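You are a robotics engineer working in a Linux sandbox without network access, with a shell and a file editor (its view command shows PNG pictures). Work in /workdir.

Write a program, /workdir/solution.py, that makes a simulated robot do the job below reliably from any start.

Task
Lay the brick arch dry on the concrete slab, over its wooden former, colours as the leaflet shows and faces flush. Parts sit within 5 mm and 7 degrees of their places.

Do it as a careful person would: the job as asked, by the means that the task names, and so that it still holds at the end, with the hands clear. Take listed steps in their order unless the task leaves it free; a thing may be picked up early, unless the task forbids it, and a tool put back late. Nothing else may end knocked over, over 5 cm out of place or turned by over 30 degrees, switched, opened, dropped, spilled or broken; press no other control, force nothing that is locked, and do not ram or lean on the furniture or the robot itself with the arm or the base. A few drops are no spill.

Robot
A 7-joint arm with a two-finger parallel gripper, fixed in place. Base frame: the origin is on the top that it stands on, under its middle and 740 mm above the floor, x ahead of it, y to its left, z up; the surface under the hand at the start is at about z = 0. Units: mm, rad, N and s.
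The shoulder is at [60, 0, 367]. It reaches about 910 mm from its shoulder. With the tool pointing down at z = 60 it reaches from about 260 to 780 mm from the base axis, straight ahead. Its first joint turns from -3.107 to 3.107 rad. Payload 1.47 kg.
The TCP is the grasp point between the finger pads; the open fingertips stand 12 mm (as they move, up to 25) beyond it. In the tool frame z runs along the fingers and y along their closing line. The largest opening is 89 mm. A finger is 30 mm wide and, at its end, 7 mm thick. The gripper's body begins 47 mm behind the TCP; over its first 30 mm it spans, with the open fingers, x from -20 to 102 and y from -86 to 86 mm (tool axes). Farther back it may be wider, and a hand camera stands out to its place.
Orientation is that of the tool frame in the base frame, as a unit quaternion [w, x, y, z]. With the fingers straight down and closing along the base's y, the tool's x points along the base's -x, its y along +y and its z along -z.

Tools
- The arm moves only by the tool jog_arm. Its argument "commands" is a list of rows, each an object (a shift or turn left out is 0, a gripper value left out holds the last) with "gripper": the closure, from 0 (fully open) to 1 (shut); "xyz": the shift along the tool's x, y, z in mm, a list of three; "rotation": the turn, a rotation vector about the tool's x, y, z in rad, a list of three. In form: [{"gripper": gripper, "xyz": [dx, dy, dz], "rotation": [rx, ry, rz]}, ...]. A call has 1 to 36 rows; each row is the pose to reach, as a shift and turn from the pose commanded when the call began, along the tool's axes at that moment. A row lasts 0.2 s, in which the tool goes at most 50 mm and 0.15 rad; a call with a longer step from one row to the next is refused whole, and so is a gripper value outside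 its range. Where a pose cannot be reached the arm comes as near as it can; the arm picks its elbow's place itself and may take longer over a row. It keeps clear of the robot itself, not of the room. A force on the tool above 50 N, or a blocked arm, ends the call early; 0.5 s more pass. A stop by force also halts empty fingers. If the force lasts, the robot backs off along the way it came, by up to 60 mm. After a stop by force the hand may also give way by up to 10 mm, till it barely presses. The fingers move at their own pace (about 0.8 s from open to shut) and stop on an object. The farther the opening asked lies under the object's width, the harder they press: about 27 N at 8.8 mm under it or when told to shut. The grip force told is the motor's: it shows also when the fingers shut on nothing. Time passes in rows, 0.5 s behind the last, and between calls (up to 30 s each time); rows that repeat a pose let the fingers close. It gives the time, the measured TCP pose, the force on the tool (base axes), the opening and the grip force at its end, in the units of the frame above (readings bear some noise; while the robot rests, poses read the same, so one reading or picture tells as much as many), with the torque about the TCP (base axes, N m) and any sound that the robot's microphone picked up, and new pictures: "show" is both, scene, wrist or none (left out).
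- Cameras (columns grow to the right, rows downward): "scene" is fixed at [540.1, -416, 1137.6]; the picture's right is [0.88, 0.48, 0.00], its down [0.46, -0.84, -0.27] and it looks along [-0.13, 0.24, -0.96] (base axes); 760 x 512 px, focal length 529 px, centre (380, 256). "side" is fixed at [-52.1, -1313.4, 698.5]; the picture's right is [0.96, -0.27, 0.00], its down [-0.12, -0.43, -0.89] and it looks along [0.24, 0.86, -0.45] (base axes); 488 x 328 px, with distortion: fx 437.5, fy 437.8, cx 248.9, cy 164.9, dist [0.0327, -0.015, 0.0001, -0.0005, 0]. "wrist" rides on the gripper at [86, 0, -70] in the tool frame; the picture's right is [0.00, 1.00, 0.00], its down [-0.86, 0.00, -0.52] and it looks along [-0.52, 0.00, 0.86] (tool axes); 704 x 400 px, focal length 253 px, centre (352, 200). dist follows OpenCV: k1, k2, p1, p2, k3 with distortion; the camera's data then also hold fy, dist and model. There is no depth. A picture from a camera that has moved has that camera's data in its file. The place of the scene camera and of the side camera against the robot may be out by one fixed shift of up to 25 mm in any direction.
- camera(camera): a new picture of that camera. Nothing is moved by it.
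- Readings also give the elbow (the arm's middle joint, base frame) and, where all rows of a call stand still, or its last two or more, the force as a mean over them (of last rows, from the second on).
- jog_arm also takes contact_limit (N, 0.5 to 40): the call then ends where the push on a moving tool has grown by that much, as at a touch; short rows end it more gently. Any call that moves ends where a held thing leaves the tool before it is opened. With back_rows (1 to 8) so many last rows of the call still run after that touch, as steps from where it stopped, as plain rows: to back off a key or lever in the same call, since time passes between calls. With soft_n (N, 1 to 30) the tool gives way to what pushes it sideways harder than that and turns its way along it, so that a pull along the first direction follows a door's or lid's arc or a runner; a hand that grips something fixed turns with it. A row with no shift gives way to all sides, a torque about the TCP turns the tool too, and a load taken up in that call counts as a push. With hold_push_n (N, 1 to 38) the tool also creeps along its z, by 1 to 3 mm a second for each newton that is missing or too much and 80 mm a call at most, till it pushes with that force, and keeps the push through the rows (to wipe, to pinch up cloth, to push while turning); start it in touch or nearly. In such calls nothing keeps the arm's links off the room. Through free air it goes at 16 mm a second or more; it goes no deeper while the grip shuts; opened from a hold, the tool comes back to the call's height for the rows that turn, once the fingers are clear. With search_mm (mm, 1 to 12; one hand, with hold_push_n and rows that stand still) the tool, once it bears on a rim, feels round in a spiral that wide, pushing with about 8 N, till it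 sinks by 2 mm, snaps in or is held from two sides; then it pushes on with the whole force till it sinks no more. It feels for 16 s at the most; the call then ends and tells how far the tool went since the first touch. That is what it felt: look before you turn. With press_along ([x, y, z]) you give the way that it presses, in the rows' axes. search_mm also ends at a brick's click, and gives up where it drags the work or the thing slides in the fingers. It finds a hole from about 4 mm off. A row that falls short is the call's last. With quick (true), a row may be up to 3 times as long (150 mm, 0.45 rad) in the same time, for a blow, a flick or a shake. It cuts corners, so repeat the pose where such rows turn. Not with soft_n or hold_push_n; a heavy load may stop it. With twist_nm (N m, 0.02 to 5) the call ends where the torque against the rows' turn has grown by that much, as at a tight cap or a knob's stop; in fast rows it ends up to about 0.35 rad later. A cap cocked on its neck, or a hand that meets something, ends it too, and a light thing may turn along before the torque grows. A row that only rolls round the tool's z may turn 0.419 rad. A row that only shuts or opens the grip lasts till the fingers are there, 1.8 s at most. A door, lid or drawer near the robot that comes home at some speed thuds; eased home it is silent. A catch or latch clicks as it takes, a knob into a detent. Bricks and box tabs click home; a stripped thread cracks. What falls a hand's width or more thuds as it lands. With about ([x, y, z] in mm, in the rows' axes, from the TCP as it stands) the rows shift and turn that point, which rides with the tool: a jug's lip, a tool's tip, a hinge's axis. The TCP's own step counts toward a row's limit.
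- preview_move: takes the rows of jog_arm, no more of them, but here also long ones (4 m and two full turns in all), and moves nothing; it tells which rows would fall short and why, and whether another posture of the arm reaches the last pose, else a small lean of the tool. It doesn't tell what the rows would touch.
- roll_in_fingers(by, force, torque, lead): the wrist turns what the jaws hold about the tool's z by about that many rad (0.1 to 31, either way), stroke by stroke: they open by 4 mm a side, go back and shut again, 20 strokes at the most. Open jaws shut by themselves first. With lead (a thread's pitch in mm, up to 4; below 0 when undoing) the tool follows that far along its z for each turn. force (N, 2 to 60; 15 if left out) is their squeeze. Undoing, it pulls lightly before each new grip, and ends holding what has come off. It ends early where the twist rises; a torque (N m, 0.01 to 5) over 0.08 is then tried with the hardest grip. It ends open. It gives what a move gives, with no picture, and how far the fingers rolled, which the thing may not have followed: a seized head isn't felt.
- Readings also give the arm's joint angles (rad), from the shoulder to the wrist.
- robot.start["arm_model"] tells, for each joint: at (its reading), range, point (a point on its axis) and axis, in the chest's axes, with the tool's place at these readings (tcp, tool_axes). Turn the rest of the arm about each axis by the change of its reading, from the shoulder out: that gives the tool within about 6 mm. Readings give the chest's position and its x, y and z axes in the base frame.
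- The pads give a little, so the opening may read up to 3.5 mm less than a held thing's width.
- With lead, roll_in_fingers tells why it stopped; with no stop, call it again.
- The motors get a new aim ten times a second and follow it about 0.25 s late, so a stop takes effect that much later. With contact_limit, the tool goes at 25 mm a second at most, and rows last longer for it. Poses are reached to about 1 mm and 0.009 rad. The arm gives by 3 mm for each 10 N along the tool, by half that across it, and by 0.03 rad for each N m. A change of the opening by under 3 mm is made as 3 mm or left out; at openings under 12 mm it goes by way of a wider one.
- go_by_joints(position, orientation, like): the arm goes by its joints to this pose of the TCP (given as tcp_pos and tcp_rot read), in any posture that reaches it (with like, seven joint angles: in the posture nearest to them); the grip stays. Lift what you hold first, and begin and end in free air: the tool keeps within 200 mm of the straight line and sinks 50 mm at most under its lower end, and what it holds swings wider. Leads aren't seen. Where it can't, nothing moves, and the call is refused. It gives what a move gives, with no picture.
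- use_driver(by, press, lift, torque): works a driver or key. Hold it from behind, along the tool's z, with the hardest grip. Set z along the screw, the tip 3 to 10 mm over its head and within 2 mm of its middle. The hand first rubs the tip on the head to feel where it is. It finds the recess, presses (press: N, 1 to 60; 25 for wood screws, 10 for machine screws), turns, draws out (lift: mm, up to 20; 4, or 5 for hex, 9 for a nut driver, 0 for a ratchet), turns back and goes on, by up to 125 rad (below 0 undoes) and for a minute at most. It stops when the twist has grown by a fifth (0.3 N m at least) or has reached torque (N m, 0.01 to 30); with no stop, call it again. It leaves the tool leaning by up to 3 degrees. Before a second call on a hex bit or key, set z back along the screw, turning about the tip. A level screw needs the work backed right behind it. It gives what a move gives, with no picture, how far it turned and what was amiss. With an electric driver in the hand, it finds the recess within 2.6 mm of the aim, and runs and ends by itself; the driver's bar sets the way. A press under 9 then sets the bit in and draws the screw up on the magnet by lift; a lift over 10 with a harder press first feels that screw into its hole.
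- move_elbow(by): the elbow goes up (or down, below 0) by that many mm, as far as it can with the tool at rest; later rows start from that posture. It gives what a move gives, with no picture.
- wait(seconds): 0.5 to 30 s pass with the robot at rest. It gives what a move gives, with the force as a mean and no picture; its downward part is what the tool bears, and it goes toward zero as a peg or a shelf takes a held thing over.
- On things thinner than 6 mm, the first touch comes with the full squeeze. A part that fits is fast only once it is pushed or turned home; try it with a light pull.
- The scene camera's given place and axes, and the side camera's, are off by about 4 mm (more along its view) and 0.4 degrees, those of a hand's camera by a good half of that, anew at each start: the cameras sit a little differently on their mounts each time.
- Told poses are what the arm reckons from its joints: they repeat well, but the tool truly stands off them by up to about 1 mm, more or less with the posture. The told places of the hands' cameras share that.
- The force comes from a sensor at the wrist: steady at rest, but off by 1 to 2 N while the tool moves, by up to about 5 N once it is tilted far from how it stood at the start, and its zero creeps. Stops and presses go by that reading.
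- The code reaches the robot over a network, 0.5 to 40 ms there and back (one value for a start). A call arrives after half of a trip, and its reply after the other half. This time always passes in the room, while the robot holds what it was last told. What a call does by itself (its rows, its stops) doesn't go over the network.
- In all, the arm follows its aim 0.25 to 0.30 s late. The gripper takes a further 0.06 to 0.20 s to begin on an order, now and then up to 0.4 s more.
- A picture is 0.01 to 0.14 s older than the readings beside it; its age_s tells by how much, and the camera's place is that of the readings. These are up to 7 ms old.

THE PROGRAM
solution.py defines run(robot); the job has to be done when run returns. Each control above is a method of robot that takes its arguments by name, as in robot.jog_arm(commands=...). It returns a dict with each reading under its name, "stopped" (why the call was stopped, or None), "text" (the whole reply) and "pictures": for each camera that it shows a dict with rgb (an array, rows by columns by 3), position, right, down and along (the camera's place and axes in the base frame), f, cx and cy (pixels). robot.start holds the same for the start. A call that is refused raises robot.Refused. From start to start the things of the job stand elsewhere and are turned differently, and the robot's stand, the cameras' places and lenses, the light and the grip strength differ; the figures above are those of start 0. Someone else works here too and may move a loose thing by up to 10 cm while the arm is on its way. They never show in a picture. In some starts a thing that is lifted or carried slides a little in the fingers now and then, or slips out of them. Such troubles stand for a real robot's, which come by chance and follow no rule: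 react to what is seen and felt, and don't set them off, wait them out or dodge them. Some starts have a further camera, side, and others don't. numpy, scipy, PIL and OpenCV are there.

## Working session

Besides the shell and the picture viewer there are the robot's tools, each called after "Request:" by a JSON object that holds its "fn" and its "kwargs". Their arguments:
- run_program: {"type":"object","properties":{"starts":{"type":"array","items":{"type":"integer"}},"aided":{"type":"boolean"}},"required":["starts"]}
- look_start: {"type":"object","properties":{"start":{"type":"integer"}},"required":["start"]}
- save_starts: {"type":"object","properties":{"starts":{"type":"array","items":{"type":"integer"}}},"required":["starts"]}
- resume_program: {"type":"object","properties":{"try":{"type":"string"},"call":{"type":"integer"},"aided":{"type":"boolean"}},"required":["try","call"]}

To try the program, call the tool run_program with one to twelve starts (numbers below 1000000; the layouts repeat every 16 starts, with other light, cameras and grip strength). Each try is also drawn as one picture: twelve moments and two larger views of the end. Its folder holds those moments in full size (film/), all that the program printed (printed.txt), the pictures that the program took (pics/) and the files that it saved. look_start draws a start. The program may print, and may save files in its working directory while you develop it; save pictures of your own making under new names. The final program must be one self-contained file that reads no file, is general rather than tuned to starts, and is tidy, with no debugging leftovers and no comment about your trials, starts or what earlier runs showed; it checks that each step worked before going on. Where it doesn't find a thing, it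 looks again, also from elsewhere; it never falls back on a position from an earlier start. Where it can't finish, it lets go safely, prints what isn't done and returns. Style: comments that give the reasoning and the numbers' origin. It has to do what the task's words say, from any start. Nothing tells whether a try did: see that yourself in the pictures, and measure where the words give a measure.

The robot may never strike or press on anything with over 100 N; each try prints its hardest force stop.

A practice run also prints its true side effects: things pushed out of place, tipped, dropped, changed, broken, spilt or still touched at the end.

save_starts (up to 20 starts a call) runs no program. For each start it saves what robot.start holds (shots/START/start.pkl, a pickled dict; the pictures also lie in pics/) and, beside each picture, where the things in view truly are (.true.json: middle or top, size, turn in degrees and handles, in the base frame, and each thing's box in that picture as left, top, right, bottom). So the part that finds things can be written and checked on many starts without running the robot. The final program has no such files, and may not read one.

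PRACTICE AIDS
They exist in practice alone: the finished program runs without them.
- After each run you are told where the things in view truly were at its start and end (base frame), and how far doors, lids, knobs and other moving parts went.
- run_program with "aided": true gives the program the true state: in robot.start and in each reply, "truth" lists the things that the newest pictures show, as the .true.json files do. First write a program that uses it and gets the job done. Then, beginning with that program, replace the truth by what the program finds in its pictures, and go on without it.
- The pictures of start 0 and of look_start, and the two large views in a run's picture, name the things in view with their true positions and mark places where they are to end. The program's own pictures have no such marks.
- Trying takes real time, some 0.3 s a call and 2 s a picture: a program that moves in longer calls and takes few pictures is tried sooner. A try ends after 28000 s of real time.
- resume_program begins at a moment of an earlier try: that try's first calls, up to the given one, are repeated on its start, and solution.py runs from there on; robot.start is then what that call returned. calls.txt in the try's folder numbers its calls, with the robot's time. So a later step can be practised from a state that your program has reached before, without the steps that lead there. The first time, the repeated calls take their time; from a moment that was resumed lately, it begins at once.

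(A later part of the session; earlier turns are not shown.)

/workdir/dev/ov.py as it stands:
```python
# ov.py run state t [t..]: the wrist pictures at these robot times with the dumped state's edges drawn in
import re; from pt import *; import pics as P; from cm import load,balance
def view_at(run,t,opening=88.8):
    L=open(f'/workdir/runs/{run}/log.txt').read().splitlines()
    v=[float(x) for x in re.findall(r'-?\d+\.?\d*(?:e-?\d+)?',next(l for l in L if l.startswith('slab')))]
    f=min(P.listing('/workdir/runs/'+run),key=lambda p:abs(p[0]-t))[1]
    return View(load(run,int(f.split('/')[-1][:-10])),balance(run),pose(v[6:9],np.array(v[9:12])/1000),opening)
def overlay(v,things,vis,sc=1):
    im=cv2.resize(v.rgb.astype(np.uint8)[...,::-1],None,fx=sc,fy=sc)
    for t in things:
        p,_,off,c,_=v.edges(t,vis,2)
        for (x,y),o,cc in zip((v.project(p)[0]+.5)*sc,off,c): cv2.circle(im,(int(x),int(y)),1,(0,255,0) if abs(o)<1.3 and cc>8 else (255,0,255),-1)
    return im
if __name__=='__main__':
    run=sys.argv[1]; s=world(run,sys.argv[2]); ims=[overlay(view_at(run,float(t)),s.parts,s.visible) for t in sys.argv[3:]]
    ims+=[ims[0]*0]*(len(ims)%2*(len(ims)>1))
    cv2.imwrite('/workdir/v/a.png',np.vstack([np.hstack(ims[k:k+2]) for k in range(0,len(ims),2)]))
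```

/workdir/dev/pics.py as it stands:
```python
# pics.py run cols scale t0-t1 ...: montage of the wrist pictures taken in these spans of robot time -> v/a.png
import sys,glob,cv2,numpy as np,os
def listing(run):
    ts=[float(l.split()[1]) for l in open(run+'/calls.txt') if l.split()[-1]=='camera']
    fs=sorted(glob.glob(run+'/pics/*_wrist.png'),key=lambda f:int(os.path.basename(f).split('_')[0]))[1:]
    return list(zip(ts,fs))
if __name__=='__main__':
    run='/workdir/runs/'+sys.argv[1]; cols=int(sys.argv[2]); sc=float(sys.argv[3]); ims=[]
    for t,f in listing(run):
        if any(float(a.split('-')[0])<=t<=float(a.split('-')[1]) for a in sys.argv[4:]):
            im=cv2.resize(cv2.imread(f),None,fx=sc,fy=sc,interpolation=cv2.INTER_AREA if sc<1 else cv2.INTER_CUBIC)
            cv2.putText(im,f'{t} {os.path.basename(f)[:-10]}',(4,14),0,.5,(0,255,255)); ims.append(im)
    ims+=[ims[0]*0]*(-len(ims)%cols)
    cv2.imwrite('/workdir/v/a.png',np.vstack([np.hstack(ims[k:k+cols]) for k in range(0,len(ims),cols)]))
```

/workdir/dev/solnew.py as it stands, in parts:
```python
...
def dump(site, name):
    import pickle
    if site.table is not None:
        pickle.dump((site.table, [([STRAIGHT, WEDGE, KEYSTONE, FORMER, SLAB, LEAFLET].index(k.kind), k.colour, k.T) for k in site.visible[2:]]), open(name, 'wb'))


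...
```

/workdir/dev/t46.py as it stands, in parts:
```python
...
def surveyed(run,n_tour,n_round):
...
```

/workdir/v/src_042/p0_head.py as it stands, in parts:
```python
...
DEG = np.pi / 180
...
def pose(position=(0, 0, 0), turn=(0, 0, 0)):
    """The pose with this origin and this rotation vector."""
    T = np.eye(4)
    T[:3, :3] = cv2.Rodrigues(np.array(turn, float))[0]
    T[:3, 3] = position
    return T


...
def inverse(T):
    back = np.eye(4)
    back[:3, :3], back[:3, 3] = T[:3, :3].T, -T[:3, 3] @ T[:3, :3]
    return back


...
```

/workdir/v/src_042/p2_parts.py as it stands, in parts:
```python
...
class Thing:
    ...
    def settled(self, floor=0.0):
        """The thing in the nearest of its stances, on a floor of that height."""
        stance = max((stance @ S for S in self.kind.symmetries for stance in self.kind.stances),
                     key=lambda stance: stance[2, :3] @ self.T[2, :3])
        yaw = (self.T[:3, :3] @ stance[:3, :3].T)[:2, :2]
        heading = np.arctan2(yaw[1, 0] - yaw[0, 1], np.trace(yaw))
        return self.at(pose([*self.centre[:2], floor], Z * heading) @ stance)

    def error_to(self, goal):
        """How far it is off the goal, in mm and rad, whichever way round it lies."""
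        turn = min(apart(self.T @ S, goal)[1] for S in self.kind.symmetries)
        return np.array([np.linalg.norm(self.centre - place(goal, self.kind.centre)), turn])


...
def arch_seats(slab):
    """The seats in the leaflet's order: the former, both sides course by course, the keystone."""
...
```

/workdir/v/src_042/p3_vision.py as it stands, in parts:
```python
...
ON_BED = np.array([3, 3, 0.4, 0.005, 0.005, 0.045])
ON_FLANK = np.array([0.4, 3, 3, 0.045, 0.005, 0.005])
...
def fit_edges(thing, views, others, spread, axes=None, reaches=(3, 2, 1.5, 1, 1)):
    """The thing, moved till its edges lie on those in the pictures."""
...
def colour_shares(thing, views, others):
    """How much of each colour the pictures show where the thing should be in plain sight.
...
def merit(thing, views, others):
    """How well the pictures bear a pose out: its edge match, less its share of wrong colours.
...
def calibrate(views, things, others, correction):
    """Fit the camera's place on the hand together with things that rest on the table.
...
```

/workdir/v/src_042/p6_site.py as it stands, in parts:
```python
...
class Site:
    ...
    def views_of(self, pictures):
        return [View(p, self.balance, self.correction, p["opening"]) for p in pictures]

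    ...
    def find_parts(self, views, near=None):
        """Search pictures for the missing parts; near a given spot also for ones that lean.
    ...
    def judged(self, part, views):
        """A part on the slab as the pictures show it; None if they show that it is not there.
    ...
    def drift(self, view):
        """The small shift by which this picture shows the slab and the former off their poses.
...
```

Request:
{"fn": "run_program", "kwargs": {"starts": [1701,1702,1703,1704,1705,1706,1707,1708,1709,1710,1711,1712]}}

```text
start 1701: the program ran to its end; ended at 720 s after 525 calls; force stops 0; side effects: none; picture: runs/042_start1701/film.png
truly, at the start (base frame, mm): wooden former middle [67.0, -205.0, 87.0], turned 38.0 degrees; red straight brick middle [703.0, -6.0, 15.0], turned 172.0 degrees; red straight brick middle [370.0, -282.0, 15.0], turned 53.0 degrees; beige straight brick middle [509.0, -174.0, 15.0], turned -111.0 degrees; beige straight brick middle [593.0, -97.0, 15.0], turned 159.0 degrees; red straight brick middle [278.0, -383.0, 15.0], turned 179.0 degrees; red straight brick middle [351.0, 104.0, 15.0], turned 83.0 degrees; beige wedge brick middle [195.0, -249.0, 20.0], turned 37.0 degrees; beige wedge brick middle [521.0, 124.0, 20.0], turned 15.0 degrees; red wedge brick middle [77.0, -346.0, 20.0], turned 80.0 degrees; red wedge brick middle [608.0, 243.0, 20.0], turned 72.0 degrees; beige wedge brick middle [196.0, -465.0, 33.0], turned 109.0 degrees; beige wedge brick middle [802.0, 172.0, 33.0], turned 89.0 degrees; red wedge brick middle [762.0, 320.0, 33.0], turned 113.0 degrees; red wedge brick middle [682.0, 106.0, 33.0], turned -48.0 degrees; grey keystone middle [566.0, 18.0, 42.0],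 turned 151.0 degrees
truly, at the end (base frame, mm): wooden former middle [364.0, -67.0, 109.0], turned 45.0 degrees; red straight brick middle [451.0, 18.0, 97.0], turned -135.0 degrees; red straight brick middle [279.0, -154.0, 37.0], turned 45.0 degrees; beige straight brick middle [278.0, -153.0, 67.0], turned -135.0 degrees; beige straight brick middle [450.0, 19.0, 67.0], turned -135.0 degrees; red straight brick middle [279.0, -153.0, 97.0], turned 45.0 degrees; red straight brick middle [451.0, 19.0, 37.0], turned 45.0 degrees; beige wedge brick middle [448.0, 15.0, 132.0], turned -135.0 degrees; beige wedge brick middle [419.0, -13.0, 202.0], turned 45.0 degrees; red wedge brick middle [293.0, -141.0, 170.0], turned 45.0 degrees; red wedge brick middle [437.0, 5.0, 171.0], turned 45.0 degrees; beige wedge brick middle [281.0, -152.0, 132.0], turned 45.0 degrees; beige wedge brick middle [311.0, -122.0, 201.0], turned -135.0 degrees; red wedge brick middle [336.0, -97.0, 222.0], turned 45.0 degrees; red wedge brick middle [393.0, -40.0, 223.0], turned -135.0 degrees; grey keystone middle [364.0, -69.0, 239.0], turned 45.0 degrees
The beige wedge brick has slipped out of the fingers.
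The arch is laid.

start 1702: the program ran to its end; ended at 734 s after 540 calls; force stops 0; side effects: none; picture: runs/042_start1702/film.png
truly, at the start (base frame, mm): wooden former middle [151.0, -215.0, 87.0], turned 73.0 degrees; red straight brick middle [450.0, 85.0, 15.0], turned -147.0 degrees; red straight brick middle [416.0, 173.0, 15.0], turned -12.0 degrees; beige straight brick middle [421.0, -10.0, 15.0], turned -169.0 degrees; beige straight brick middle [487.0, 276.0, 15.0], turned 98.0 degrees; red straight brick middle [424.0, -169.0, 15.0], turned 104.0 degrees; red straight brick middle [327.0, 589.0, 15.0], turned -74.0 degrees; beige wedge brick middle [285.0, -134.0, 20.0], turned 84.0 degrees; beige wedge brick middle [300.0, 378.0, 20.0], turned 53.0 degrees; red wedge brick middle [316.0, -242.0, 20.0], turned 71.0 degrees; red wedge brick middle [299.0, 487.0, 20.0], turned 97.0 degrees; beige wedge brick middle [463.0, -291.0, 33.0], turned 132.0 degrees; beige wedge brick middle [449.0, 382.0, 33.0], turned -76.0 degrees; red wedge brick middle [458.0, 523.0, 33.0], turned 5.0 degrees; red wedge brick middle [211.0, 484.0, 33.0], turned -69.0 degrees; grey keystone middle [172.0, 632.0, 42.0], turned -32.0 degrees
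truly, at the end (base frame, mm): wooden former middle [305.0, 110.0, 109.0], turned -90.0 degrees; red straight brick middle [306.0, -10.0, 37.0], turned 90.0 degrees; red straight brick middle [305.0, 231.0, 37.0], turned 90.0 degrees; beige straight brick middle [305.0, 232.0, 67.0], turned 90.0 degrees; beige straight brick middle [306.0, -10.0, 67.0], turned -90.0 degrees; red straight brick middle [305.0, -11.0, 97.0], turned 90.0 degrees; red straight brick middle [306.0, 231.0, 97.0], turned 90.0 degrees; beige wedge brick middle [306.0, -7.0, 132.0], turned 90.0 degrees; beige wedge brick middle [305.0, 228.0, 132.0], turned 90.0 degrees; red wedge brick middle [306.0, 8.0, 170.0], turned 90.0 degrees; red wedge brick middle [307.0, 69.0, 222.0], turned -90.0 degrees; beige wedge brick middle [306.0, 34.0, 202.0], turned -90.0 degrees; beige wedge brick middle [307.0, 187.0, 202.0], turned 90.0 degrees; red wedge brick middle [306.0, 152.0, 222.0], turned -90.0 degrees; red wedge brick middle [306.0, 213.0, 170.0], turned 90.0 degrees; grey keystone middle [307.0, 111.0, 239.0], turned 90.0 degrees
The beige straight brick has slipped out of the fingers.
The arch is laid.

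start 1703: the program ran to its end; ended at 867 s after 656 calls; force stops 0; side effects: none; picture: runs/042_start1703/film.png
truly, at the start (base frame, mm): wooden former middle [194.0, -248.0, 87.0], turned -73.0 degrees; red straight brick middle [204.0, 213.0, 15.0], turned -166.0 degrees; red straight brick middle [103.0, 252.0, 15.0], turned -167.0 degrees; beige straight brick middle [436.0, 147.0, 15.0], turned -103.0 degrees; beige straight brick middle [423.0, 616.0, 15.0], turned 26.0 degrees; red straight brick middle [477.0, -47.0, 15.0], turned 173.0 degrees; red straight brick middle [205.0, 458.0, 15.0], turned -69.0 degrees; beige wedge brick middle [257.0, -60.0, 20.0], turned 106.0 degrees; beige wedge brick middle [435.0, 388.0, 20.0], turned 69.0 degrees; red wedge brick middle [416.0, -200.0, 20.0], turned 94.0 degrees; red wedge brick middle [331.0, 578.0, 20.0], turned 91.0 degrees; beige wedge brick middle [384.0, -76.0, 33.0], turned 106.0 degrees; beige wedge brick middle [354.0, 411.0, 33.0], turned -98.0 degrees; red wedge brick middle [404.0, 490.0, 33.0], turned 86.0 degrees; red wedge brick middle [494.0, 498.0, 33.0], turned -111.0 degrees; grey keystone middle [396.0, 713.0, 42.0], turned 2.0 degrees
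truly, at the end (base frame, mm): wooden former middle [305.0, 210.0, 109.0], turned 90.0 degrees; red straight brick middle [305.0, 331.0, 37.0], turned 90.0 degrees; red straight brick middle [305.0, 331.0, 97.0], turned -90.0 degrees; beige straight brick middle [306.0, 87.0, 67.0], turned -90.0 degrees; beige straight brick middle [305.0, 331.0, 67.0], turned -90.0 degrees; red straight brick middle [306.0, 88.0, 37.0], turned 90.0 degrees; red straight brick middle [305.0, 88.0, 97.0], turned -90.0 degrees; beige wedge brick middle [305.0, 327.0, 132.0], turned -90.0 degrees; beige wedge brick middle [305.0, 133.0, 202.0], turned -90.0 degrees; red wedge brick middle [306.0, 107.0, 170.0], turned 90.0 degrees; red wedge brick middle [305.0, 312.0, 170.0], turned 90.0 degrees; beige wedge brick middle [306.0, 92.0, 132.0], turned -90.0 degrees; beige wedge brick middle [306.0, 286.0, 202.0], turned 90.0 degrees; red wedge brick middle [306.0, 249.0, 223.0], turned -91.0 degrees; red wedge brick middle [306.0, 169.0, 222.0], turned 90.0 degrees; grey keystone middle [306.0, 209.0, 239.0], turned -90.0 degrees
The red straight brick has slipped out of the fingers.
The arch is laid.

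start 1704: the program ran to its end; ended at 784 s after 555 calls; force stops 0; side effects: none; picture: runs/042_start1704/film.png
truly, at the start (base frame, mm): wooden former middle [216.0, -206.0, 87.0], turned -92.0 degrees; red straight brick middle [471.0, 183.0, 15.0], turned 99.0 degrees; red straight brick middle [453.0, 332.0, 15.0], turned 78.0 degrees; beige straight brick middle [420.0, 34.0, 15.0], turned 173.0 degrees; beige straight brick middle [506.0, 685.0, 15.0], turned 96.0 degrees; red straight brick middle [452.0, -105.0, 15.0], turned 129.0 degrees; red straight brick middle [210.0, 472.0, 15.0], turned 21.0 degrees; beige wedge brick middle [206.0, 33.0, 20.0], turned 84.0 degrees; beige wedge brick middle [349.0, 489.0, 20.0], turned 54.0 degrees; red wedge brick middle [322.0, -122.0, 20.0], turned 102.0 degrees; red wedge brick middle [373.0, 608.0, 20.0], turned 92.0 degrees; beige wedge brick middle [392.0, 114.0, 33.0], turned 21.0 degrees; beige wedge brick middle [454.0, 502.0, 33.0], turned -123.0 degrees; red wedge brick middle [154.0, 265.0, 33.0], turned 78.0 degrees; red wedge brick middle [412.0, 726.0, 33.0], turned -172.0 degrees; grey keystone middle [213.0, 615.0, 42.0], turned 98.0 degrees
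truly, at the end (base frame, mm): wooden former middle [306.0, 211.0, 109.0], turned 90.0 degrees; red straight brick middle [305.0, 89.0, 37.0], turned -90.0 degrees; red straight brick middle [306.0, 332.0, 37.0], turned -90.0 degrees; beige straight brick middle [305.0, 89.0, 67.0], turned 90.0 degrees; beige straight brick middle [305.0, 332.0, 67.0], turned -90.0 degrees; red straight brick middle [305.0, 89.0, 97.0], turned -90.0 degrees; red straight brick middle [305.0, 332.0, 97.0], turned 90.0 degrees; beige wedge brick middle [306.0, 94.0, 132.0], turned 90.0 degrees; beige wedge brick middle [306.0, 328.0, 132.0], turned 90.0 degrees; red wedge brick middle [306.0, 108.0, 171.0], turned 90.0 degrees; red wedge brick middle [306.0, 313.0, 170.0], turned 90.0 degrees; beige wedge brick middle [306.0, 135.0, 202.0], turned 90.0 degrees; beige wedge brick middle [305.0, 287.0, 202.0], turned -90.0 degrees; red wedge brick middle [306.0, 252.0, 222.0], turned -90.0 degrees; red wedge brick middle [306.0, 170.0, 223.0], turned 90.0 degrees; grey keystone middle [305.0, 212.0, 239.0], turned -90.0 degrees
The grey keystone is no longer where it was on the table.
The arch is laid.

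start 1705: the program ran to its end; ended at 730 s after 534 calls; force stops 0; side effects: none; picture: runs/042_start1705/film.png
truly, at the start (base frame, mm): wooden former middle [110.0, -314.0, 87.0], turned 90.0 degrees; red straight brick middle [437.0, 66.0, 15.0], turned -85.0 degrees; red straight brick middle [441.0, 183.0, 15.0], turned -20.0 degrees; beige straight brick middle [442.0, -33.0, 15.0], turned -21.0 degrees; beige straight brick middle [382.0, 435.0, 15.0], turned 54.0 degrees; red straight brick middle [425.0, -164.0, 15.0], turned 128.0 degrees; red straight brick middle [475.0, 426.0, 15.0], turned 3.0 degrees; beige wedge brick middle [340.0, -138.0, 20.0], turned 89.0 degrees; beige wedge brick middle [392.0, 319.0, 20.0], turned 60.0 degrees; red wedge brick middle [210.0, -308.0, 20.0], turned 94.0 degrees; red wedge brick middle [368.0, 541.0, 20.0], turned 97.0 degrees; beige wedge brick middle [517.0, -163.0, 33.0], turned -77.0 degrees; beige wedge brick middle [449.0, 628.0, 33.0], turned -73.0 degrees; red wedge brick middle [229.0, 553.0, 33.0], turned -130.0 degrees; red wedge brick middle [189.0, 353.0, 33.0], turned -36.0 degrees; grey keystone middle [246.0, 458.0, 42.0], turned 151.0 degrees
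truly, at the end (base frame, mm): wooden former middle [305.0, 110.0, 109.0], turned 90.0 degrees; red straight brick middle [305.0, -11.0, 37.0], turned -90.0 degrees; red straight brick middle [304.0, 232.0, 37.0], turned 90.0 degrees; beige straight brick middle [305.0, -11.0, 67.0], turned -90.0 degrees; beige straight brick middle [305.0, 231.0, 67.0], turned 90.0 degrees; red straight brick middle [305.0, -11.0, 97.0], turned -90.0 degrees; red straight brick middle [305.0, 232.0, 97.0], turned -90.0 degrees; beige wedge brick middle [305.0, -7.0, 132.0], turned 90.0 degrees; beige wedge brick middle [305.0, 228.0, 132.0], turned 90.0 degrees; red wedge brick middle [306.0, 8.0, 171.0], turned 90.0 degrees; red wedge brick middle [306.0, 212.0, 170.0], turned 90.0 degrees; beige wedge brick middle [306.0, 34.0, 202.0], turned 90.0 degrees; beige wedge brick middle [305.0, 186.0, 202.0], turned -90.0 degrees; red wedge brick middle [305.0, 69.0, 223.0], turned -91.0 degrees; red wedge brick middle [306.0, 151.0, 222.0], turned 90.0 degrees; grey keystone middle [305.0, 110.0, 239.0], turned -90.0 degrees
The red straight brick has slipped out of the fingers.
The grey keystone has slipped out of the fingers.
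The arch is laid.

start 1706: the program ran to its end; ended at 782 s after 573 calls; force stops 0; side effects: none; picture: runs/042_start1706/film.png
truly, at the start (base frame, mm): wooden former middle [84.0, -223.0, 87.0], turned 38.0 degrees; red straight brick middle [395.0, -181.0, 15.0], turned 108.0 degrees; red straight brick middle [357.0, 86.0, 15.0], turned 131.0 degrees; beige straight brick middle [541.0, -123.0, 15.0], turned 127.0 degrees; beige straight brick middle [350.0, -328.0, 15.0], turned 174.0 degrees; red straight brick middle [199.0, -397.0, 15.0], turned 168.0 degrees; red straight brick middle [668.0, -35.0, 15.0], turned -16.0 degrees; beige wedge brick middle [219.0, -279.0, 20.0], turned 32.0 degrees; beige wedge brick middle [489.0, 197.0, 20.0], turned 61.0 degrees; red wedge brick middle [113.0, -351.0, 20.0], turned 65.0 degrees; red wedge brick middle [722.0, 147.0, 20.0], turned 30.0 degrees; beige wedge brick middle [156.0, -505.0, 33.0], turned 162.0 degrees; beige wedge brick middle [794.0, 96.0, 33.0], turned -171.0 degrees; red wedge brick middle [554.0, 99.0, 33.0], turned -158.0 degrees; red wedge brick middle [567.0, 288.0, 33.0], turned 68.0 degrees; grey keystone middle [710.0, 257.0, 42.0], turned -53.0 degrees
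truly, at the end (base frame, mm): wooden former middle [364.0, -68.0, 109.0], turned -135.0 degrees; red straight brick middle [279.0, -153.0, 37.0], turned 45.0 degrees; red straight brick middle [450.0, 19.0, 37.0], turned 45.0 degrees; beige straight brick middle [450.0, 18.0, 67.0], turned -135.0 degrees; beige straight brick middle [278.0, -154.0, 67.0], turned 45.0 degrees; red straight brick middle [278.0, -154.0, 97.0], turned -135.0 degrees; red straight brick middle [450.0, 18.0, 97.0], turned -135.0 degrees; beige wedge brick middle [281.0, -151.0, 132.0], turned 45.0 degrees; beige wedge brick middle [447.0, 16.0, 132.0], turned 45.0 degrees; red wedge brick middle [291.0, -140.0, 170.0], turned 45.0 degrees; red wedge brick middle [335.0, -97.0, 222.0], turned -135.0 degrees; beige wedge brick middle [310.0, -122.0, 202.0], turned -135.0 degrees; beige wedge brick middle [418.0, -13.0, 202.0], turned -135.0 degrees; red wedge brick middle [436.0, 5.0, 170.0], turned 45.0 degrees; red wedge brick middle [393.0, -39.0, 222.0], turned -135.0 degrees; grey keystone middle [364.0, -69.0, 239.0], turned -135.0 degrees
A grasp has come to nothing.
The beige straight brick is no longer where it was on the table.
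The beige wedge brick has slipped out of the fingers.
The beige wedge brick has slipped out of the fingers.
The red wedge brick has slipped out of the fingers.
The arch is laid.

start 1707: the program ran to its end; ended at 632 s after 476 calls; force stops 0; side effects: none; picture: runs/042_start1707/film.png
truly, at the start (base frame, mm): wooden former middle [222.0, -183.0, 87.0], turned -81.0 degrees; red straight brick middle [513.0, 408.0, 15.0], turned 77.0 degrees; red straight brick middle [443.0, 237.0, 15.0], turned 169.0 degrees; beige straight brick middle [494.0, -197.0, 15.0], turned -64.0 degrees; beige straight brick middle [401.0, 366.0, 15.0], turned 179.0 degrees; red straight brick middle [399.0, -67.0, 15.0], turned 15.0 degrees; red straight brick middle [486.0, 535.0, 15.0], turned -135.0 degrees; beige wedge brick middle [308.0, -66.0, 20.0], turned 82.0 degrees; beige wedge brick middle [380.0, 494.0, 20.0], turned 75.0 degrees; red wedge brick middle [351.0, -167.0, 20.0], turned 68.0 degrees; red wedge brick middle [323.0, 630.0, 20.0], turned 56.0 degrees; beige wedge brick middle [518.0, -32.0, 33.0], turned 13.0 degrees; beige wedge brick middle [249.0, 464.0, 33.0], turned 70.0 degrees; red wedge brick middle [150.0, 485.0, 33.0], turned 57.0 degrees; red wedge brick middle [205.0, 687.0, 33.0], turned -68.0 degrees; grey keystone middle [153.0, 269.0, 42.0], turned 128.0 degrees
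truly, at the end (base frame, mm): wooden former middle [306.0, 209.0, 109.0], turned -90.0 degrees; red straight brick middle [306.0, 89.0, 97.0], turned 90.0 degrees; red straight brick middle [305.0, 331.0, 37.0], turned -90.0 degrees; beige straight brick middle [306.0, 89.0, 67.0], turned -90.0 degrees; beige straight brick middle [306.0, 331.0, 67.0], turned -90.0 degrees; red straight brick middle [306.0, 88.0, 37.0], turned 90.0 degrees; red straight brick middle [306.0, 332.0, 97.0], turned -90.0 degrees; beige wedge brick middle [306.0, 93.0, 132.0], turned 90.0 degrees; beige wedge brick middle [306.0, 327.0, 132.0], turned 90.0 degrees; red wedge brick middle [305.0, 107.0, 171.0], turned 90.0 degrees; red wedge brick middle [307.0, 314.0, 171.0], turned 90.0 degrees; beige wedge brick middle [307.0, 133.0, 202.0], turned 90.0 degrees; beige wedge brick middle [306.0, 286.0, 201.0], turned -90.0 degrees; red wedge brick middle [306.0, 168.0, 222.0], turned 90.0 degrees; red wedge brick middle [306.0, 251.0, 222.0], turned -90.0 degrees; grey keystone middle [306.0, 210.0, 239.0], turned 90.0 degrees
The arch is laid.

start 1708: the program ran to its end; ended at 707 s after 518 calls; force stops 0; side effects: none; picture: runs/042_start1708/film.png
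truly, at the start (base frame, mm): wooden former middle [163.0, -233.0, 87.0], turned -75.0 degrees; red straight brick middle [485.0, 44.0, 15.0], turned 78.0 degrees; red straight brick middle [469.0, 186.0, 15.0], turned -139.0 degrees; beige straight brick middle [487.0, -88.0, 15.0], turned -95.0 degrees; beige straight brick middle [439.0, 391.0, 15.0], turned 115.0 degrees; red straight brick middle [432.0, -337.0, 15.0], turned -98.0 degrees; red straight brick middle [491.0, 572.0, 15.0], turned -82.0 degrees; beige wedge brick middle [361.0, -177.0, 20.0], turned 101.0 degrees; beige wedge brick middle [268.0, 338.0, 20.0], turned 87.0 degrees; red wedge brick middle [282.0, -288.0, 20.0], turned 63.0 degrees; red wedge brick middle [354.0, 496.0, 20.0], turned 91.0 degrees; beige wedge brick middle [486.0, -195.0, 33.0], turned 40.0 degrees; beige wedge brick middle [331.0, 650.0, 33.0], turned 30.0 degrees; red wedge brick middle [172.0, 512.0, 33.0], turned -166.0 degrees; red wedge brick middle [202.0, 651.0, 33.0], turned -123.0 degrees; grey keystone middle [186.0, 379.0, 42.0], turned -27.0 degrees
truly, at the end (base frame, mm): wooden former middle [305.0, 109.0, 109.0], turned 90.0 degrees; red straight brick middle [306.0, -10.0, 37.0], turned 90.0 degrees; red straight brick middle [306.0, 230.0, 37.0], turned -90.0 degrees; beige straight brick middle [305.0, -12.0, 67.0], turned 90.0 degrees; beige straight brick middle [305.0, 231.0, 67.0], turned -90.0 degrees; red straight brick middle [305.0, -12.0, 97.0], turned 90.0 degrees; red straight brick middle [305.0, 231.0, 97.0], turned 90.0 degrees; beige wedge brick middle [305.0, 227.0, 132.0], turned -90.0 degrees; beige wedge brick middle [306.0, 33.0, 202.0], turned -90.0 degrees; red wedge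 brick middle [306.0, 7.0, 170.0], turned 90.0 degrees; red wedge brick middle [305.0, 212.0, 170.0], turned 90.0 degrees; beige wedge brick middle [305.0, -8.0, 132.0], turned -90.0 degrees; beige wedge brick middle [306.0, 186.0, 202.0], turned 90.0 degrees; red wedge brick middle [305.0, 150.0, 223.0], turned 90.0 degrees; red wedge brick middle [306.0, 69.0, 223.0], turned 90.0 degrees; grey keystone middle [305.0, 110.0, 239.0], turned -90.0 degrees
The arch is laid.

start 1709: the program ran to its end; ended at 831 s after 595 calls; force stops 0; side effects: none; picture: runs/042_start1709/film.png
truly, at the start (base frame, mm): wooden former middle [390.0, -156.0, 87.0], turned -139.0 degrees; red straight brick middle [514.0, -156.0, 15.0], turned 127.0 degrees; red straight brick middle [412.0, 162.0, 15.0], turned 94.0 degrees; beige straight brick middle [448.0, -244.0, 15.0], turned 176.0 degrees; beige straight brick middle [613.0, -31.0, 15.0], turned 88.0 degrees; red straight brick middle [101.0, -417.0, 15.0], turned 127.0 degrees; red straight brick middle [762.0, 407.0, 15.0], turned -73.0 degrees; beige wedge brick middle [210.0, -113.0, 20.0], turned 69.0 degrees; beige wedge brick middle [641.0, 95.0, 20.0], turned 66.0 degrees; red wedge brick middle [146.0, -263.0, 20.0], turned 61.0 degrees; red wedge brick middle [705.0, 331.0, 20.0], turned 43.0 degrees; beige wedge brick middle [307.0, -340.0, 33.0], turned 79.0 degrees; beige wedge brick middle [503.0, 210.0, 33.0], turned 89.0 degrees; red wedge brick middle [533.0, 310.0, 33.0], turned 118.0 degrees; red wedge brick middle [670.0, 212.0, 33.0], turned -80.0 degrees; grey keystone middle [775.0, 199.0, 42.0], turned -136.0 degrees
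truly, at the end (base frame, mm): wooden former middle [435.0, 4.0, 109.0], turned -135.0 degrees; red straight brick middle [351.0, -81.0, 37.0], turned 45.0 degrees; red straight brick middle [351.0, -82.0, 97.0], turned 45.0 degrees; beige straight brick middle [349.0, -83.0, 67.0], turned -135.0 degrees; beige straight brick middle [521.0, 89.0, 67.0], turned 45.0 degrees; red straight brick middle [521.0, 89.0, 37.0], turned -135.0 degrees; red straight brick middle [521.0, 89.0, 97.0], turned 45.0 degrees; beige wedge brick middle [382.0, -51.0, 202.0], turned 45.0 degrees; beige wedge brick middle [352.0, -79.0, 132.0], turned -135.0 degrees; red wedge brick middle [363.0, -69.0, 170.0], turned 45.0 degrees; red wedge brick middle [508.0, 76.0, 171.0], turned 45.0 degrees; beige wedge brick middle [518.0, 86.0, 132.0], turned 45.0 degrees; beige wedge brick middle [489.0, 58.0, 202.0], turned -135.0 degrees; red wedge brick middle [464.0, 33.0, 223.0], turned -135.0 degrees; red wedge brick middle [407.0, -25.0, 223.0], turned -135.0 degrees; grey keystone middle [436.0, 4.0, 239.0], turned -135.0 degrees
The beige wedge brick has slipped out of the fingers.
The arch is laid.

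start 1710: the program ran to its end; ended at 806 s after 597 calls; force stops 0; side effects: none; picture: runs/042_start1710/film.png
truly, at the start (base frame, mm): wooden former middle [411.0, -91.0, 87.0], turned -89.0 degrees; red straight brick middle [491.0, 260.0, 15.0], turned 152.0 degrees; red straight brick middle [164.0, 251.0, 15.0], turned 170.0 degrees; beige straight brick middle [401.0, 96.0, 15.0], turned 98.0 degrees; beige straight brick middle [490.0, 140.0, 15.0], turned -63.0 degrees; red straight brick middle [463.0, -287.0, 15.0], turned 62.0 degrees; red straight brick middle [474.0, 370.0, 15.0], turned -19.0 degrees; beige wedge brick middle [263.0, -17.0, 20.0], turned 59.0 degrees; beige wedge brick middle [383.0, 433.0, 20.0], turned 73.0 degrees; red wedge brick middle [234.0, -209.0, 20.0], turned 58.0 degrees; red wedge brick middle [406.0, 618.0, 20.0], turned 89.0 degrees; beige wedge brick middle [500.0, -113.0, 33.0], turned 111.0 degrees; beige wedge brick middle [476.0, 502.0, 33.0], turned 30.0 degrees; red wedge brick middle [138.0, 344.0, 33.0], turned 21.0 degrees; red wedge brick middle [276.0, 496.0, 33.0], turned 102.0 degrees; grey keystone middle [168.0, 713.0, 42.0], turned 143.0 degrees
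truly, at the end (base frame, mm): wooden former middle [304.0, 211.0, 109.0], turned 90.0 degrees; red straight brick middle [304.0, 332.0, 97.0], turned -90.0 degrees; red straight brick middle [305.0, 89.0, 97.0], turned 90.0 degrees; beige straight brick middle [305.0, 90.0, 67.0], turned -90.0 degrees; beige straight brick middle [305.0, 332.0, 67.0], turned 90.0 degrees; red straight brick middle [305.0, 89.0, 37.0], turned 90.0 degrees; red straight brick middle [304.0, 332.0, 37.0], turned 90.0 degrees; beige wedge brick middle [306.0, 134.0, 202.0], turned 90.0 degrees; beige wedge brick middle [305.0, 328.0, 132.0], turned 90.0 degrees; red wedge brick middle [304.0, 108.0, 170.0], turned 90.0 degrees; red wedge brick middle [305.0, 313.0, 171.0], turned 90.0 degrees; beige wedge brick middle [306.0, 93.0, 132.0], turned -90.0 degrees; beige wedge brick middle [305.0, 287.0, 202.0], turned 90.0 degrees; red wedge brick middle [306.0, 251.0, 223.0], turned 90.0 degrees; red wedge brick middle [305.0, 169.0, 222.0], turned 90.0 degrees; grey keystone middle [306.0, 211.0, 239.0], turned 90.0 degrees
The red straight brick has slipped out of the fingers.
The red wedge brick has slipped out of the fingers.
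The arch is laid.

start 1711: the program ran to its end; ended at 711 s after 516 calls; force stops 0; side effects: none; picture: runs/042_start1711/film.png
truly, at the start (base frame, mm): wooden former middle [150.0, -479.0, 87.0], turned 26.0 degrees; red straight brick middle [405.0, -174.0, 15.0], turned -78.0 degrees; red straight brick middle [528.0, -161.0, 15.0], turned -82.0 degrees; beige straight brick middle [310.0, -303.0, 15.0], turned -56.0 degrees; beige straight brick middle [611.0, -32.0, 15.0], turned -2.0 degrees; red straight brick middle [273.0, -391.0, 15.0], turned 28.0 degrees; red straight brick middle [664.0, 58.0, 15.0], turned -47.0 degrees; beige wedge brick middle [136.0, -236.0, 20.0], turned 74.0 degrees; beige wedge brick middle [571.0, 128.0, 20.0], turned 27.0 degrees; red wedge brick middle [118.0, -369.0, 20.0], turned 45.0 degrees; red wedge brick middle [714.0, 170.0, 20.0], turned 73.0 degrees; beige wedge brick middle [-57.0, -287.0, 33.0], turned -75.0 degrees; beige wedge brick middle [716.0, -14.0, 33.0], turned -41.0 degrees; red wedge brick middle [474.0, 233.0, 33.0], turned -98.0 degrees; red wedge brick middle [804.0, 145.0, 33.0], turned 47.0 degrees; grey keystone middle [616.0, 270.0, 42.0], turned 10.0 degrees
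truly, at the end (base frame, mm): wooden former middle [365.0, -67.0, 109.0], turned -135.0 degrees; red straight brick middle [279.0, -154.0, 37.0], turned -135.0 degrees; red straight brick middle [451.0, 18.0, 37.0], turned 45.0 degrees; beige straight brick middle [278.0, -153.0, 67.0], turned -135.0 degrees; beige straight brick middle [451.0, 18.0, 67.0], turned 45.0 degrees; red straight brick middle [279.0, -153.0, 97.0], turned 45.0 degrees; red straight brick middle [451.0, 18.0, 97.0], turned 45.0 degrees; beige wedge brick middle [281.0, -150.0, 132.0], turned 45.0 degrees; beige wedge brick middle [448.0, 15.0, 132.0], turned 45.0 degrees; red wedge brick middle [293.0, -141.0, 170.0], turned 45.0 degrees; red wedge brick middle [335.0, -97.0, 222.0], turned -135.0 degrees; beige wedge brick middle [310.0, -121.0, 202.0], turned -135.0 degrees; beige wedge brick middle [419.0, -13.0, 202.0], turned 45.0 degrees; red wedge brick middle [437.0, 5.0, 170.0], turned 45.0 degrees; red wedge brick middle [394.0, -39.0, 223.0], turned 45.0 degrees; grey keystone middle [366.0, -68.0, 239.0], turned -135.0 degrees
The grey keystone is no longer where it was on the table.
The arch is laid.

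start 1712: the program ran to its end; ended at 825 s after 573 calls; force stops 0; side effects: none; picture: runs/042_start1712/film.png
truly, at the start (base frame, mm): wooden former middle [22.0, -223.0, 87.0], turned 28.0 degrees; red straight brick middle [421.0, -181.0, 15.0], turned 173.0 degrees; red straight brick middle [549.0, -134.0, 15.0], turned -86.0 degrees; beige straight brick middle [252.0, -405.0, 15.0], turned -64.0 degrees; beige straight brick middle [625.0, -41.0, 15.0], turned 117.0 degrees; red straight brick middle [145.0, -539.0, 15.0], turned 143.0 degrees; red straight brick middle [689.0, 100.0, 15.0], turned 25.0 degrees; beige wedge brick middle [286.0, -284.0, 20.0], turned 14.0 degrees; beige wedge brick middle [585.0, 115.0, 20.0], turned 42.0 degrees; red wedge brick middle [171.0, -319.0, 20.0], turned 50.0 degrees; red wedge brick middle [644.0, 210.0, 20.0], turned 34.0 degrees; beige wedge brick middle [-45.0, -370.0, 33.0], turned -78.0 degrees; beige wedge brick middle [586.0, 306.0, 33.0], turned 108.0 degrees; red wedge brick middle [339.0, 93.0, 33.0], turned 160.0 degrees; red wedge brick middle [408.0, 173.0, 33.0], turned -48.0 degrees; grey keystone middle [512.0, 153.0, 42.0], turned 148.0 degrees
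truly, at the end (base frame, mm): wooden former middle [364.0, -68.0, 109.0], turned -135.0 degrees; red straight brick middle [279.0, -155.0, 37.0], turned 45.0 degrees; red straight brick middle [450.0, 17.0, 37.0], turned -135.0 degrees; beige straight brick middle [279.0, -154.0, 67.0], turned -135.0 degrees; beige straight brick middle [445.0, 8.0, 67.0], turned -138.0 degrees; red straight brick middle [278.0, -154.0, 97.0], turned -135.0 degrees; red straight brick middle [450.0, 13.0, 97.0], turned -132.0 degrees; beige wedge brick middle [281.0, -151.0, 132.0], turned 45.0 degrees; beige wedge brick middle [450.0, 14.0, 132.0], turned 45.0 degrees; red wedge brick middle [292.0, -140.0, 170.0], turned 45.0 degrees; red wedge brick middle [438.0, 4.0, 170.0], turned 45.0 degrees; beige wedge brick middle [310.0, -122.0, 202.0], turned -135.0 degrees; beige wedge brick middle [419.0, -14.0, 202.0], turned -135.0 degrees; red wedge brick middle [393.0, -39.0, 223.0], turned -135.0 degrees; red wedge brick middle [335.0, -97.0, 222.0], turned -135.0 degrees; grey keystone middle [363.0, -69.0, 239.0], turned -135.0 degrees
The red wedge brick has slipped out of the fingers.
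The grey keystone has slipped out of the fingers.
The arch is laid.
```

```bash
cd /workdir; python3 - <<'E'
import sys; sys.path.insert(0,'dev')
from pics import listing
L=listing('/workdir/runs/042_start1712'); print([t for t,f in L[:22]]); print([t for t,f in L if t>480])
E
python3 dev/pics.py 042_start1712 2 1 805-830
```

```text
[8.9, 12.8, 15.5, 21.2, 25.2, 27.9, 31.8, 33.2, 37.1, 38.8, 42.6, 46.5, 57.3, 60.3, 63.9, 67.5, 71.9, 109.9, 131.0, 134.3, 136.3, 142.8]
[481.5, 487.7, 500.5, 504.8, 506.6, 513.1, 521.7, 537.8, 540.6, 542.4, 549.0, 557.2, 575.2, 579.6, 581.4, 588.4, 597.4, 611.2, 613.0, 614.8, 621.0, 627.6, 643.0, 648.1, 650.6, 657.1, 666.0, 684.7, 687.2, 690.5, 693.6, 695.5, 699.0, 721.6, 736.5, 749.1, 762.8, 790.9, 796.7, 798.5, 805.1, 811.5, 813.1, 816.3, 819.7, 821.0, 824.5]
```

View /workdir/v/a.png

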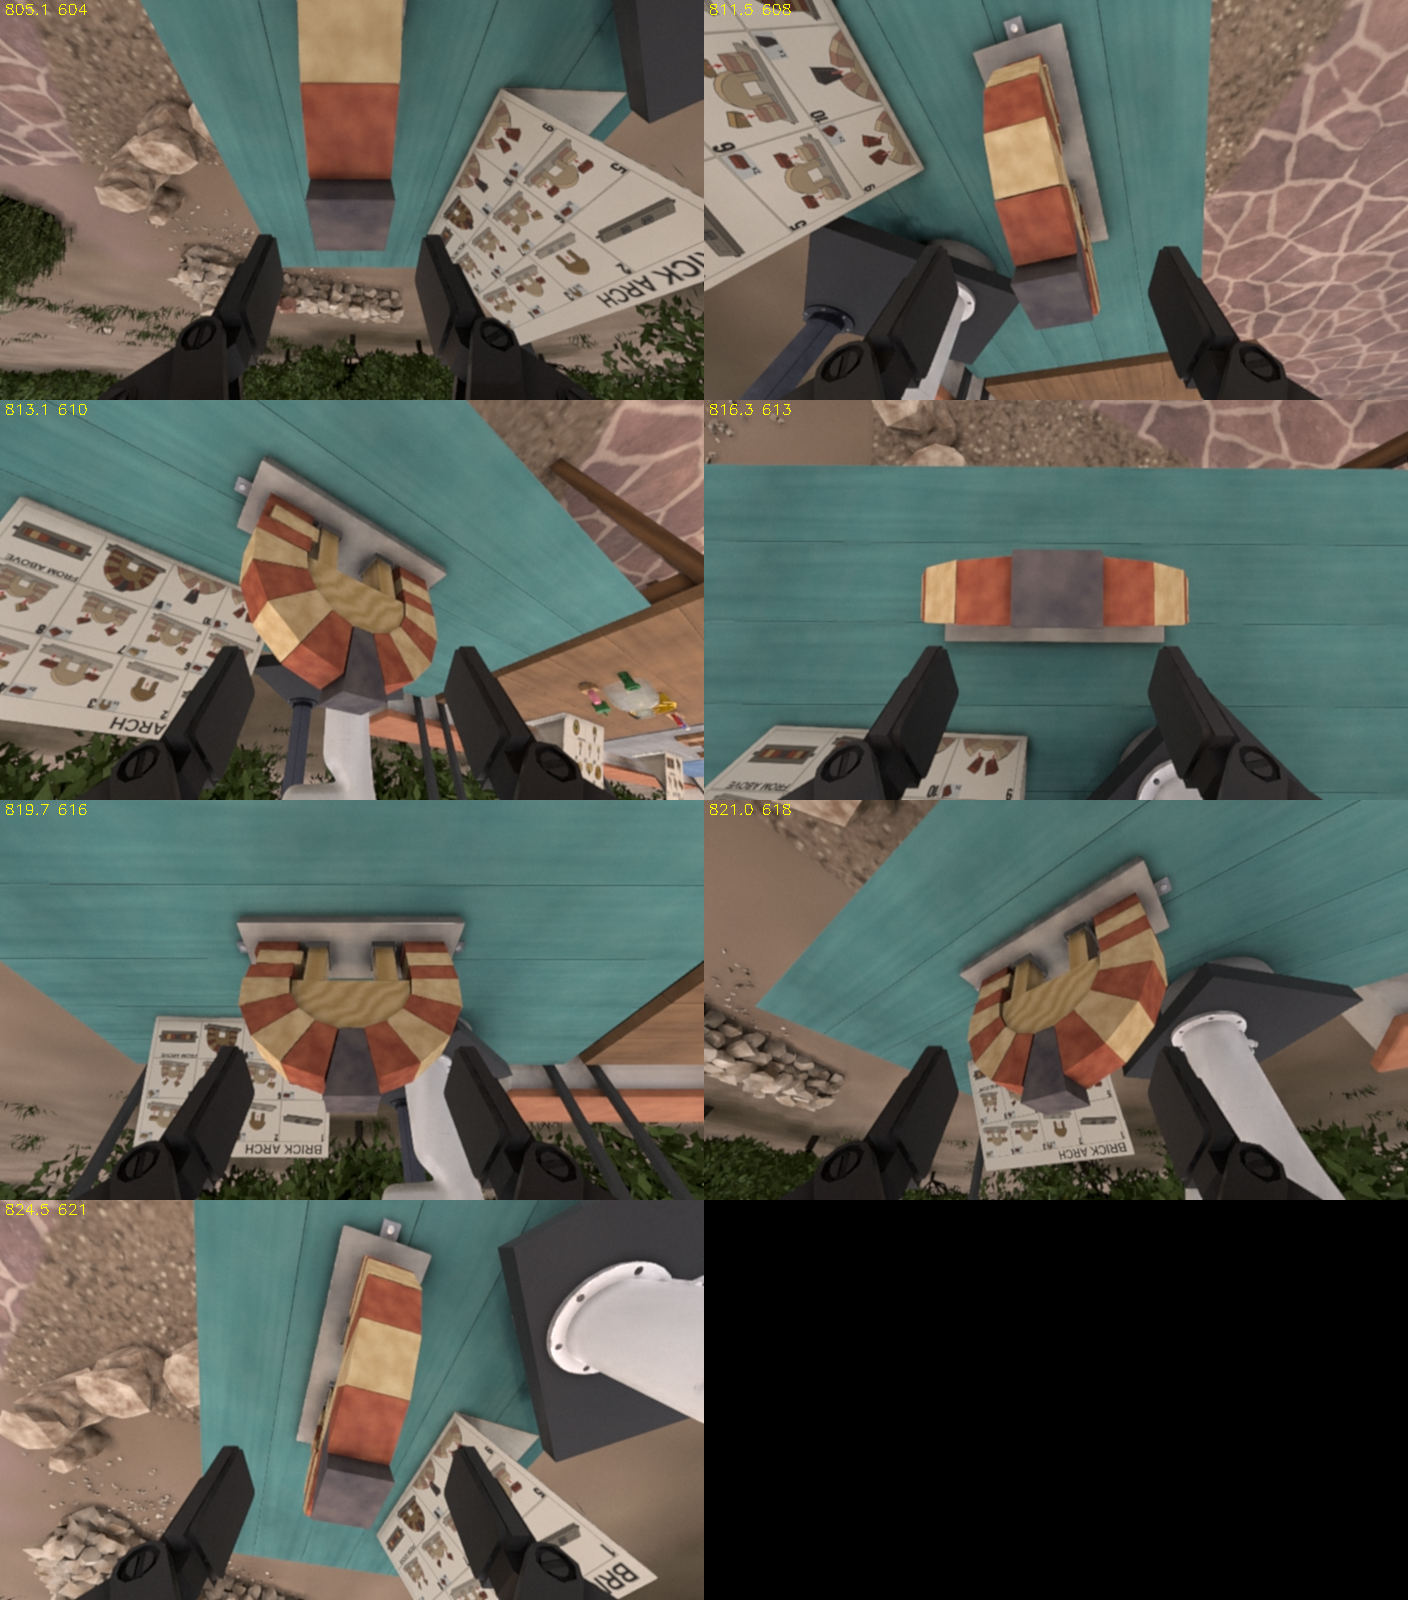

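```bash
cd /workdir && cat dev/t14.py; cat > dev/t60.py <<'E'
import sys; sys.path.insert(0,'/workdir/dev'); from t46 import *
np.set_printoptions(precision=2,suppress=True)
def surveyed2(run,n):
    L=listing('/workdir/runs/'+run); site,at=surveyed(run,n-5,5); views=site.views_of([pic(f,88.8) for t,f in L[:n]])
    site.find_parts(views); flat=[p for p in site.parts if site.settled(p)]
    site.correction=calibrate(views,[site.slab,*flat],site.visible,site.correction); site.seats=arch_seats(site.slab.T); return site,at
if __name__=='__main__':
    site,at=surveyed2('042_start1712',17); print(site.slab.T[:3,3],site.correction[:3,3])
    pickle.dump((site.table,site.balance,site.correction,site.slab.T,site.fixtures[2].T),open('/workdir/v/s1712.pkl','wb'))
    for ts,n in (((811.5,813.1,816.3,819.7,821.0,824.5),16),((684.7,687.2,690.5,693.6,695.5,699.0),15)):
        site.parts=[Thing(s.kind,s.colour,s.T) for s in site.seats[:n]]; views=[at(t,88.8) for t in ts]
        for v in views: v.camera=inverse(site.drift(v))@v.camera
        for k,part in enumerate(site.parts[:9]):
            others=[o for o in site.visible if o is not part]
            slid=fit_edges(part,views,others,ON_BED if k<7 else ON_FLANK,part.T@pose(part.kind.centre),reaches=(5,3,2,1.5,1))
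            j=site.judged(part,views)
            print(k,str(part),part.centre,'shares',colour_shares(part,views,others),'m0',round(merit(part,views,others),2),'slid',(inverse(part.T)@slid.T)[:3,3],round(merit(slid,views,others),2),'judged',j and j.error_to(part.T)/[1,DEG])
E
python3 dev/t60.py solnew
```

```text
# final inspections: close fit vs fit along the bed, as known and with the belief put off by 5 mm
from ov import *
rng=np.random.default_rng(0); R=[]
for run in [os.path.basename(r) for a in sys.argv[3:] for r in sorted(glob.glob('/workdir/runs/'+a))][int(sys.argv[1])::int(sys.argv[2])]:
    if 'arch is laid' not in open(f'/workdir/runs/{run}/printed.txt').read(): continue
    L=open(f'/workdir/runs/{run}/log.txt').read().splitlines(); t=0; tl=0
    for l in L:
        w=l.split()
        if w and w[0]=='jog': t=float(w[2] if w[1]=='swing' else w[1])
        if w and w[0]=='LAID': tl=t
    st=max(glob.glob(f'/workdir/runs/{run}/state*.pkl'),key=lambda f:int(f.split('state')[-1][:-4]))
    s=world(run,os.path.basename(st)[:-4]); [p for p in s.parts if p.kind is KEYSTONE][0].T=s.seats[15].T
    views=[view_at(run,t) for t,f in P.listing('/workdir/runs/'+run) if t>tl+1.5]
    raw=views; views2=[copy.copy(v) for v in views]; views3=[copy.copy(v) for v in views]
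    for v in views2: v.camera=inverse(s.drift(v))@v.camera
    for v in views3:
        th=[s.slab]+[p for p in s.parts if s.on_slab(p)]; so=np.zeros(6); c0=v.camera
        for reach in (3,2,1.5,1):
            pts,sl,off,con,_=map(np.concatenate,zip(*(v.edges(t,s.visible,reach) for t in th)))
            so=so+solve(-motion_rows(pts,sl,v.camera),off,con,reach,np.array([.7]*3+[.002]*3),so); v.camera=c0@pose(so[:3],so[3:])
    for k in range(1,16):
        p0=s.filling(s.seats[k]); o=[t for t in s.visible if t is not p0]
        if p0 is None: continue
        n=Z if p0.kind is STRAIGHT else X
        for trial,off in enumerate((0*X,(X+Z-n)*rng.choice([-5,5]),Y*rng.choice([-5,5]))):
            if trial==1 and k==15: continue
            p=p0.at(p0.T@pose(off))
            views=views3; cl=fit_edges(p,views,o,UNMOVED)
            res=[merit(cl,views,o)]
            for views in (views2,views3):
                sp=np.r_[3-2.6*n,.005+.04*n]
                sl=fit_edges(p,views,o,sp,p.T@pose(p.kind.centre),reaches=(5,3,2,1.5,1))
                res+=[merit(sl,views,o),*(sl.error_to(p0.T)/[1,DEG]),*(sl.error_to(s.seats[k].T)/[1,DEG])]
            R.append([int(run.split('start')[1]),len(views),k,trial,cl.error_to(p0.T)[0],*res])
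np.save(f'/workdir/v/t14_{sys.argv[1]}.npy',np.array(R))
[365.12 -67.41  21.51] [ 1.06 -0.79  1.99]
0 wooden former [365.16 -67.52 124.51] shares [0.   0.01 0.99 0.  ] m0 0.86 slid [-0.08  0.12 -0.09] 0.93 judged [0. 0.]
1 red straight brick [450.08  17.75  36.57] shares [0.   0.   0.07 0.86] m0 0.68 slid [-0.66 -1.14  0.06] 0.82 judged [0. 0.]
2 red straight brick [ 280.18 -152.6    36.45] shares [0.   0.   0.   0.94] m0 0.92 slid [ 1.54  0.35 -0.16] 0.89 judged [0. 0.]
3 beige straight brick [450.09  17.72  66.57] shares [0.   0.   0.94 0.  ] m0 0.48 slid [-0.44 -3.26 -0.3 ] 0.78 judged [3.3 0.1]
4 beige straight brick [ 280.19 -152.63   66.45] shares [0.   0.   0.94 0.  ] m0 0.89 slid [0.82 0.75 0.37] 0.95 judged [0. 0.]
5 red straight brick [450.11  17.69  96.57] shares [0.   0.   0.   0.94] m0 0.62 slid [-0.11 -2.03 -0.27] 0.84 judged [2.05 0.36]
6 red straight brick [ 280.2  -152.67   96.45] shares [0.   0.   0.   0.94] m0 0.87 slid [0.31 0.14 0.13] 0.87 judged [0. 0.]
7 beige wedge brick [449.38  16.9  132.6 ] shares [0.   0.   0.97 0.  ] m0 0.7 slid [-0.4  -2.95  1.11] 0.96 judged [3.19 0.37]
8 beige wedge brick [ 280.95 -151.96  132.47] shares [0.   0.   0.97 0.  ] m0 0.8 slid [ 0.01 -0.01  1.28] 0.95 judged [0. 0.]
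0 wooden former [365.16 -67.52 124.51] shares [0.   0.02 0.98 0.  ] m0 0.86 slid [-0.04 -0.09  0.04] 0.94 judged [0. 0.]
1 red straight brick [450.08  17.75  36.57] shares [0.   0.   0.15 0.78] m0 0.63 slid [ 0.   -3.66 -0.09] 0.29 judged [2.97 2.58]
2 red straight brick [ 280.18 -152.6    36.45] shares [0.   0.   0.   0.93] m0 0.89 slid [ 1.83  0.38 -0.21] 0.93 judged [0. 0.]
3 beige straight brick [450.09  17.72  66.57] shares [0.   0.   0.94 0.  ] m0 0.6 slid [ 0.5  -3.35 -0.12] 0.75 judged [3.39 0.2 ]
4 beige straight brick [ 280.19 -152.63   66.45] shares [0.   0.   0.94 0.  ] m0 0.9 slid [1.35 0.74 0.35] 0.88 judged [0. 0.]
5 red straight brick [450.11  17.69  96.57] shares [0.   0.   0.   0.94] m0 0.69 slid [ 0.75 -2.15 -0.13] 0.86 judged [2.28 0.63]
6 red straight brick [ 280.2  -152.67   96.45] shares [0.   0.   0.   0.94] m0 0.88 slid [0.27 0.14 0.06] 0.89 judged [0. 0.]
7 beige wedge brick [449.38  16.9  132.6 ] shares [0.   0.   0.97 0.  ] m0 0.54 slid [-0.07 -2.48  1.57] 0.95 judged [2.99 1.34]
8 beige wedge brick [ 280.95 -151.96  132.47] shares [0.   0.   0.97 0.  ] m0 0.84 slid [-0.08  0.16  1.27] 0.95 judged [0. 0.]
```

```bash
cd /workdir && python3 - <<'E'
import sys; sys.path.insert(0,'dev')
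from pics import listing
L=listing('/workdir/runs/042_start1712'); print([t for t,f in L if 130<t<482])
E
```

```text
[131.0, 134.3, 136.3, 142.8, 154.4, 166.9, 171.1, 172.9, 179.7, 189.0, 201.3, 207.9, 209.8, 215.8, 224.8, 236.3, 239.5, 241.4, 247.9, 255.1, 267.9, 271.0, 272.9, 279.8, 288.7, 304.2, 307.0, 308.8, 315.2, 322.7, 337.9, 340.8, 342.6, 349.9, 358.1, 369.5, 372.4, 374.2, 380.5, 387.1, 397.3, 401.3, 403.2, 409.5, 419.2, 436.8, 438.5, 441.8, 445.4, 449.4, 451.9, 458.2, 471.3, 473.1, 474.9, 481.5]
```

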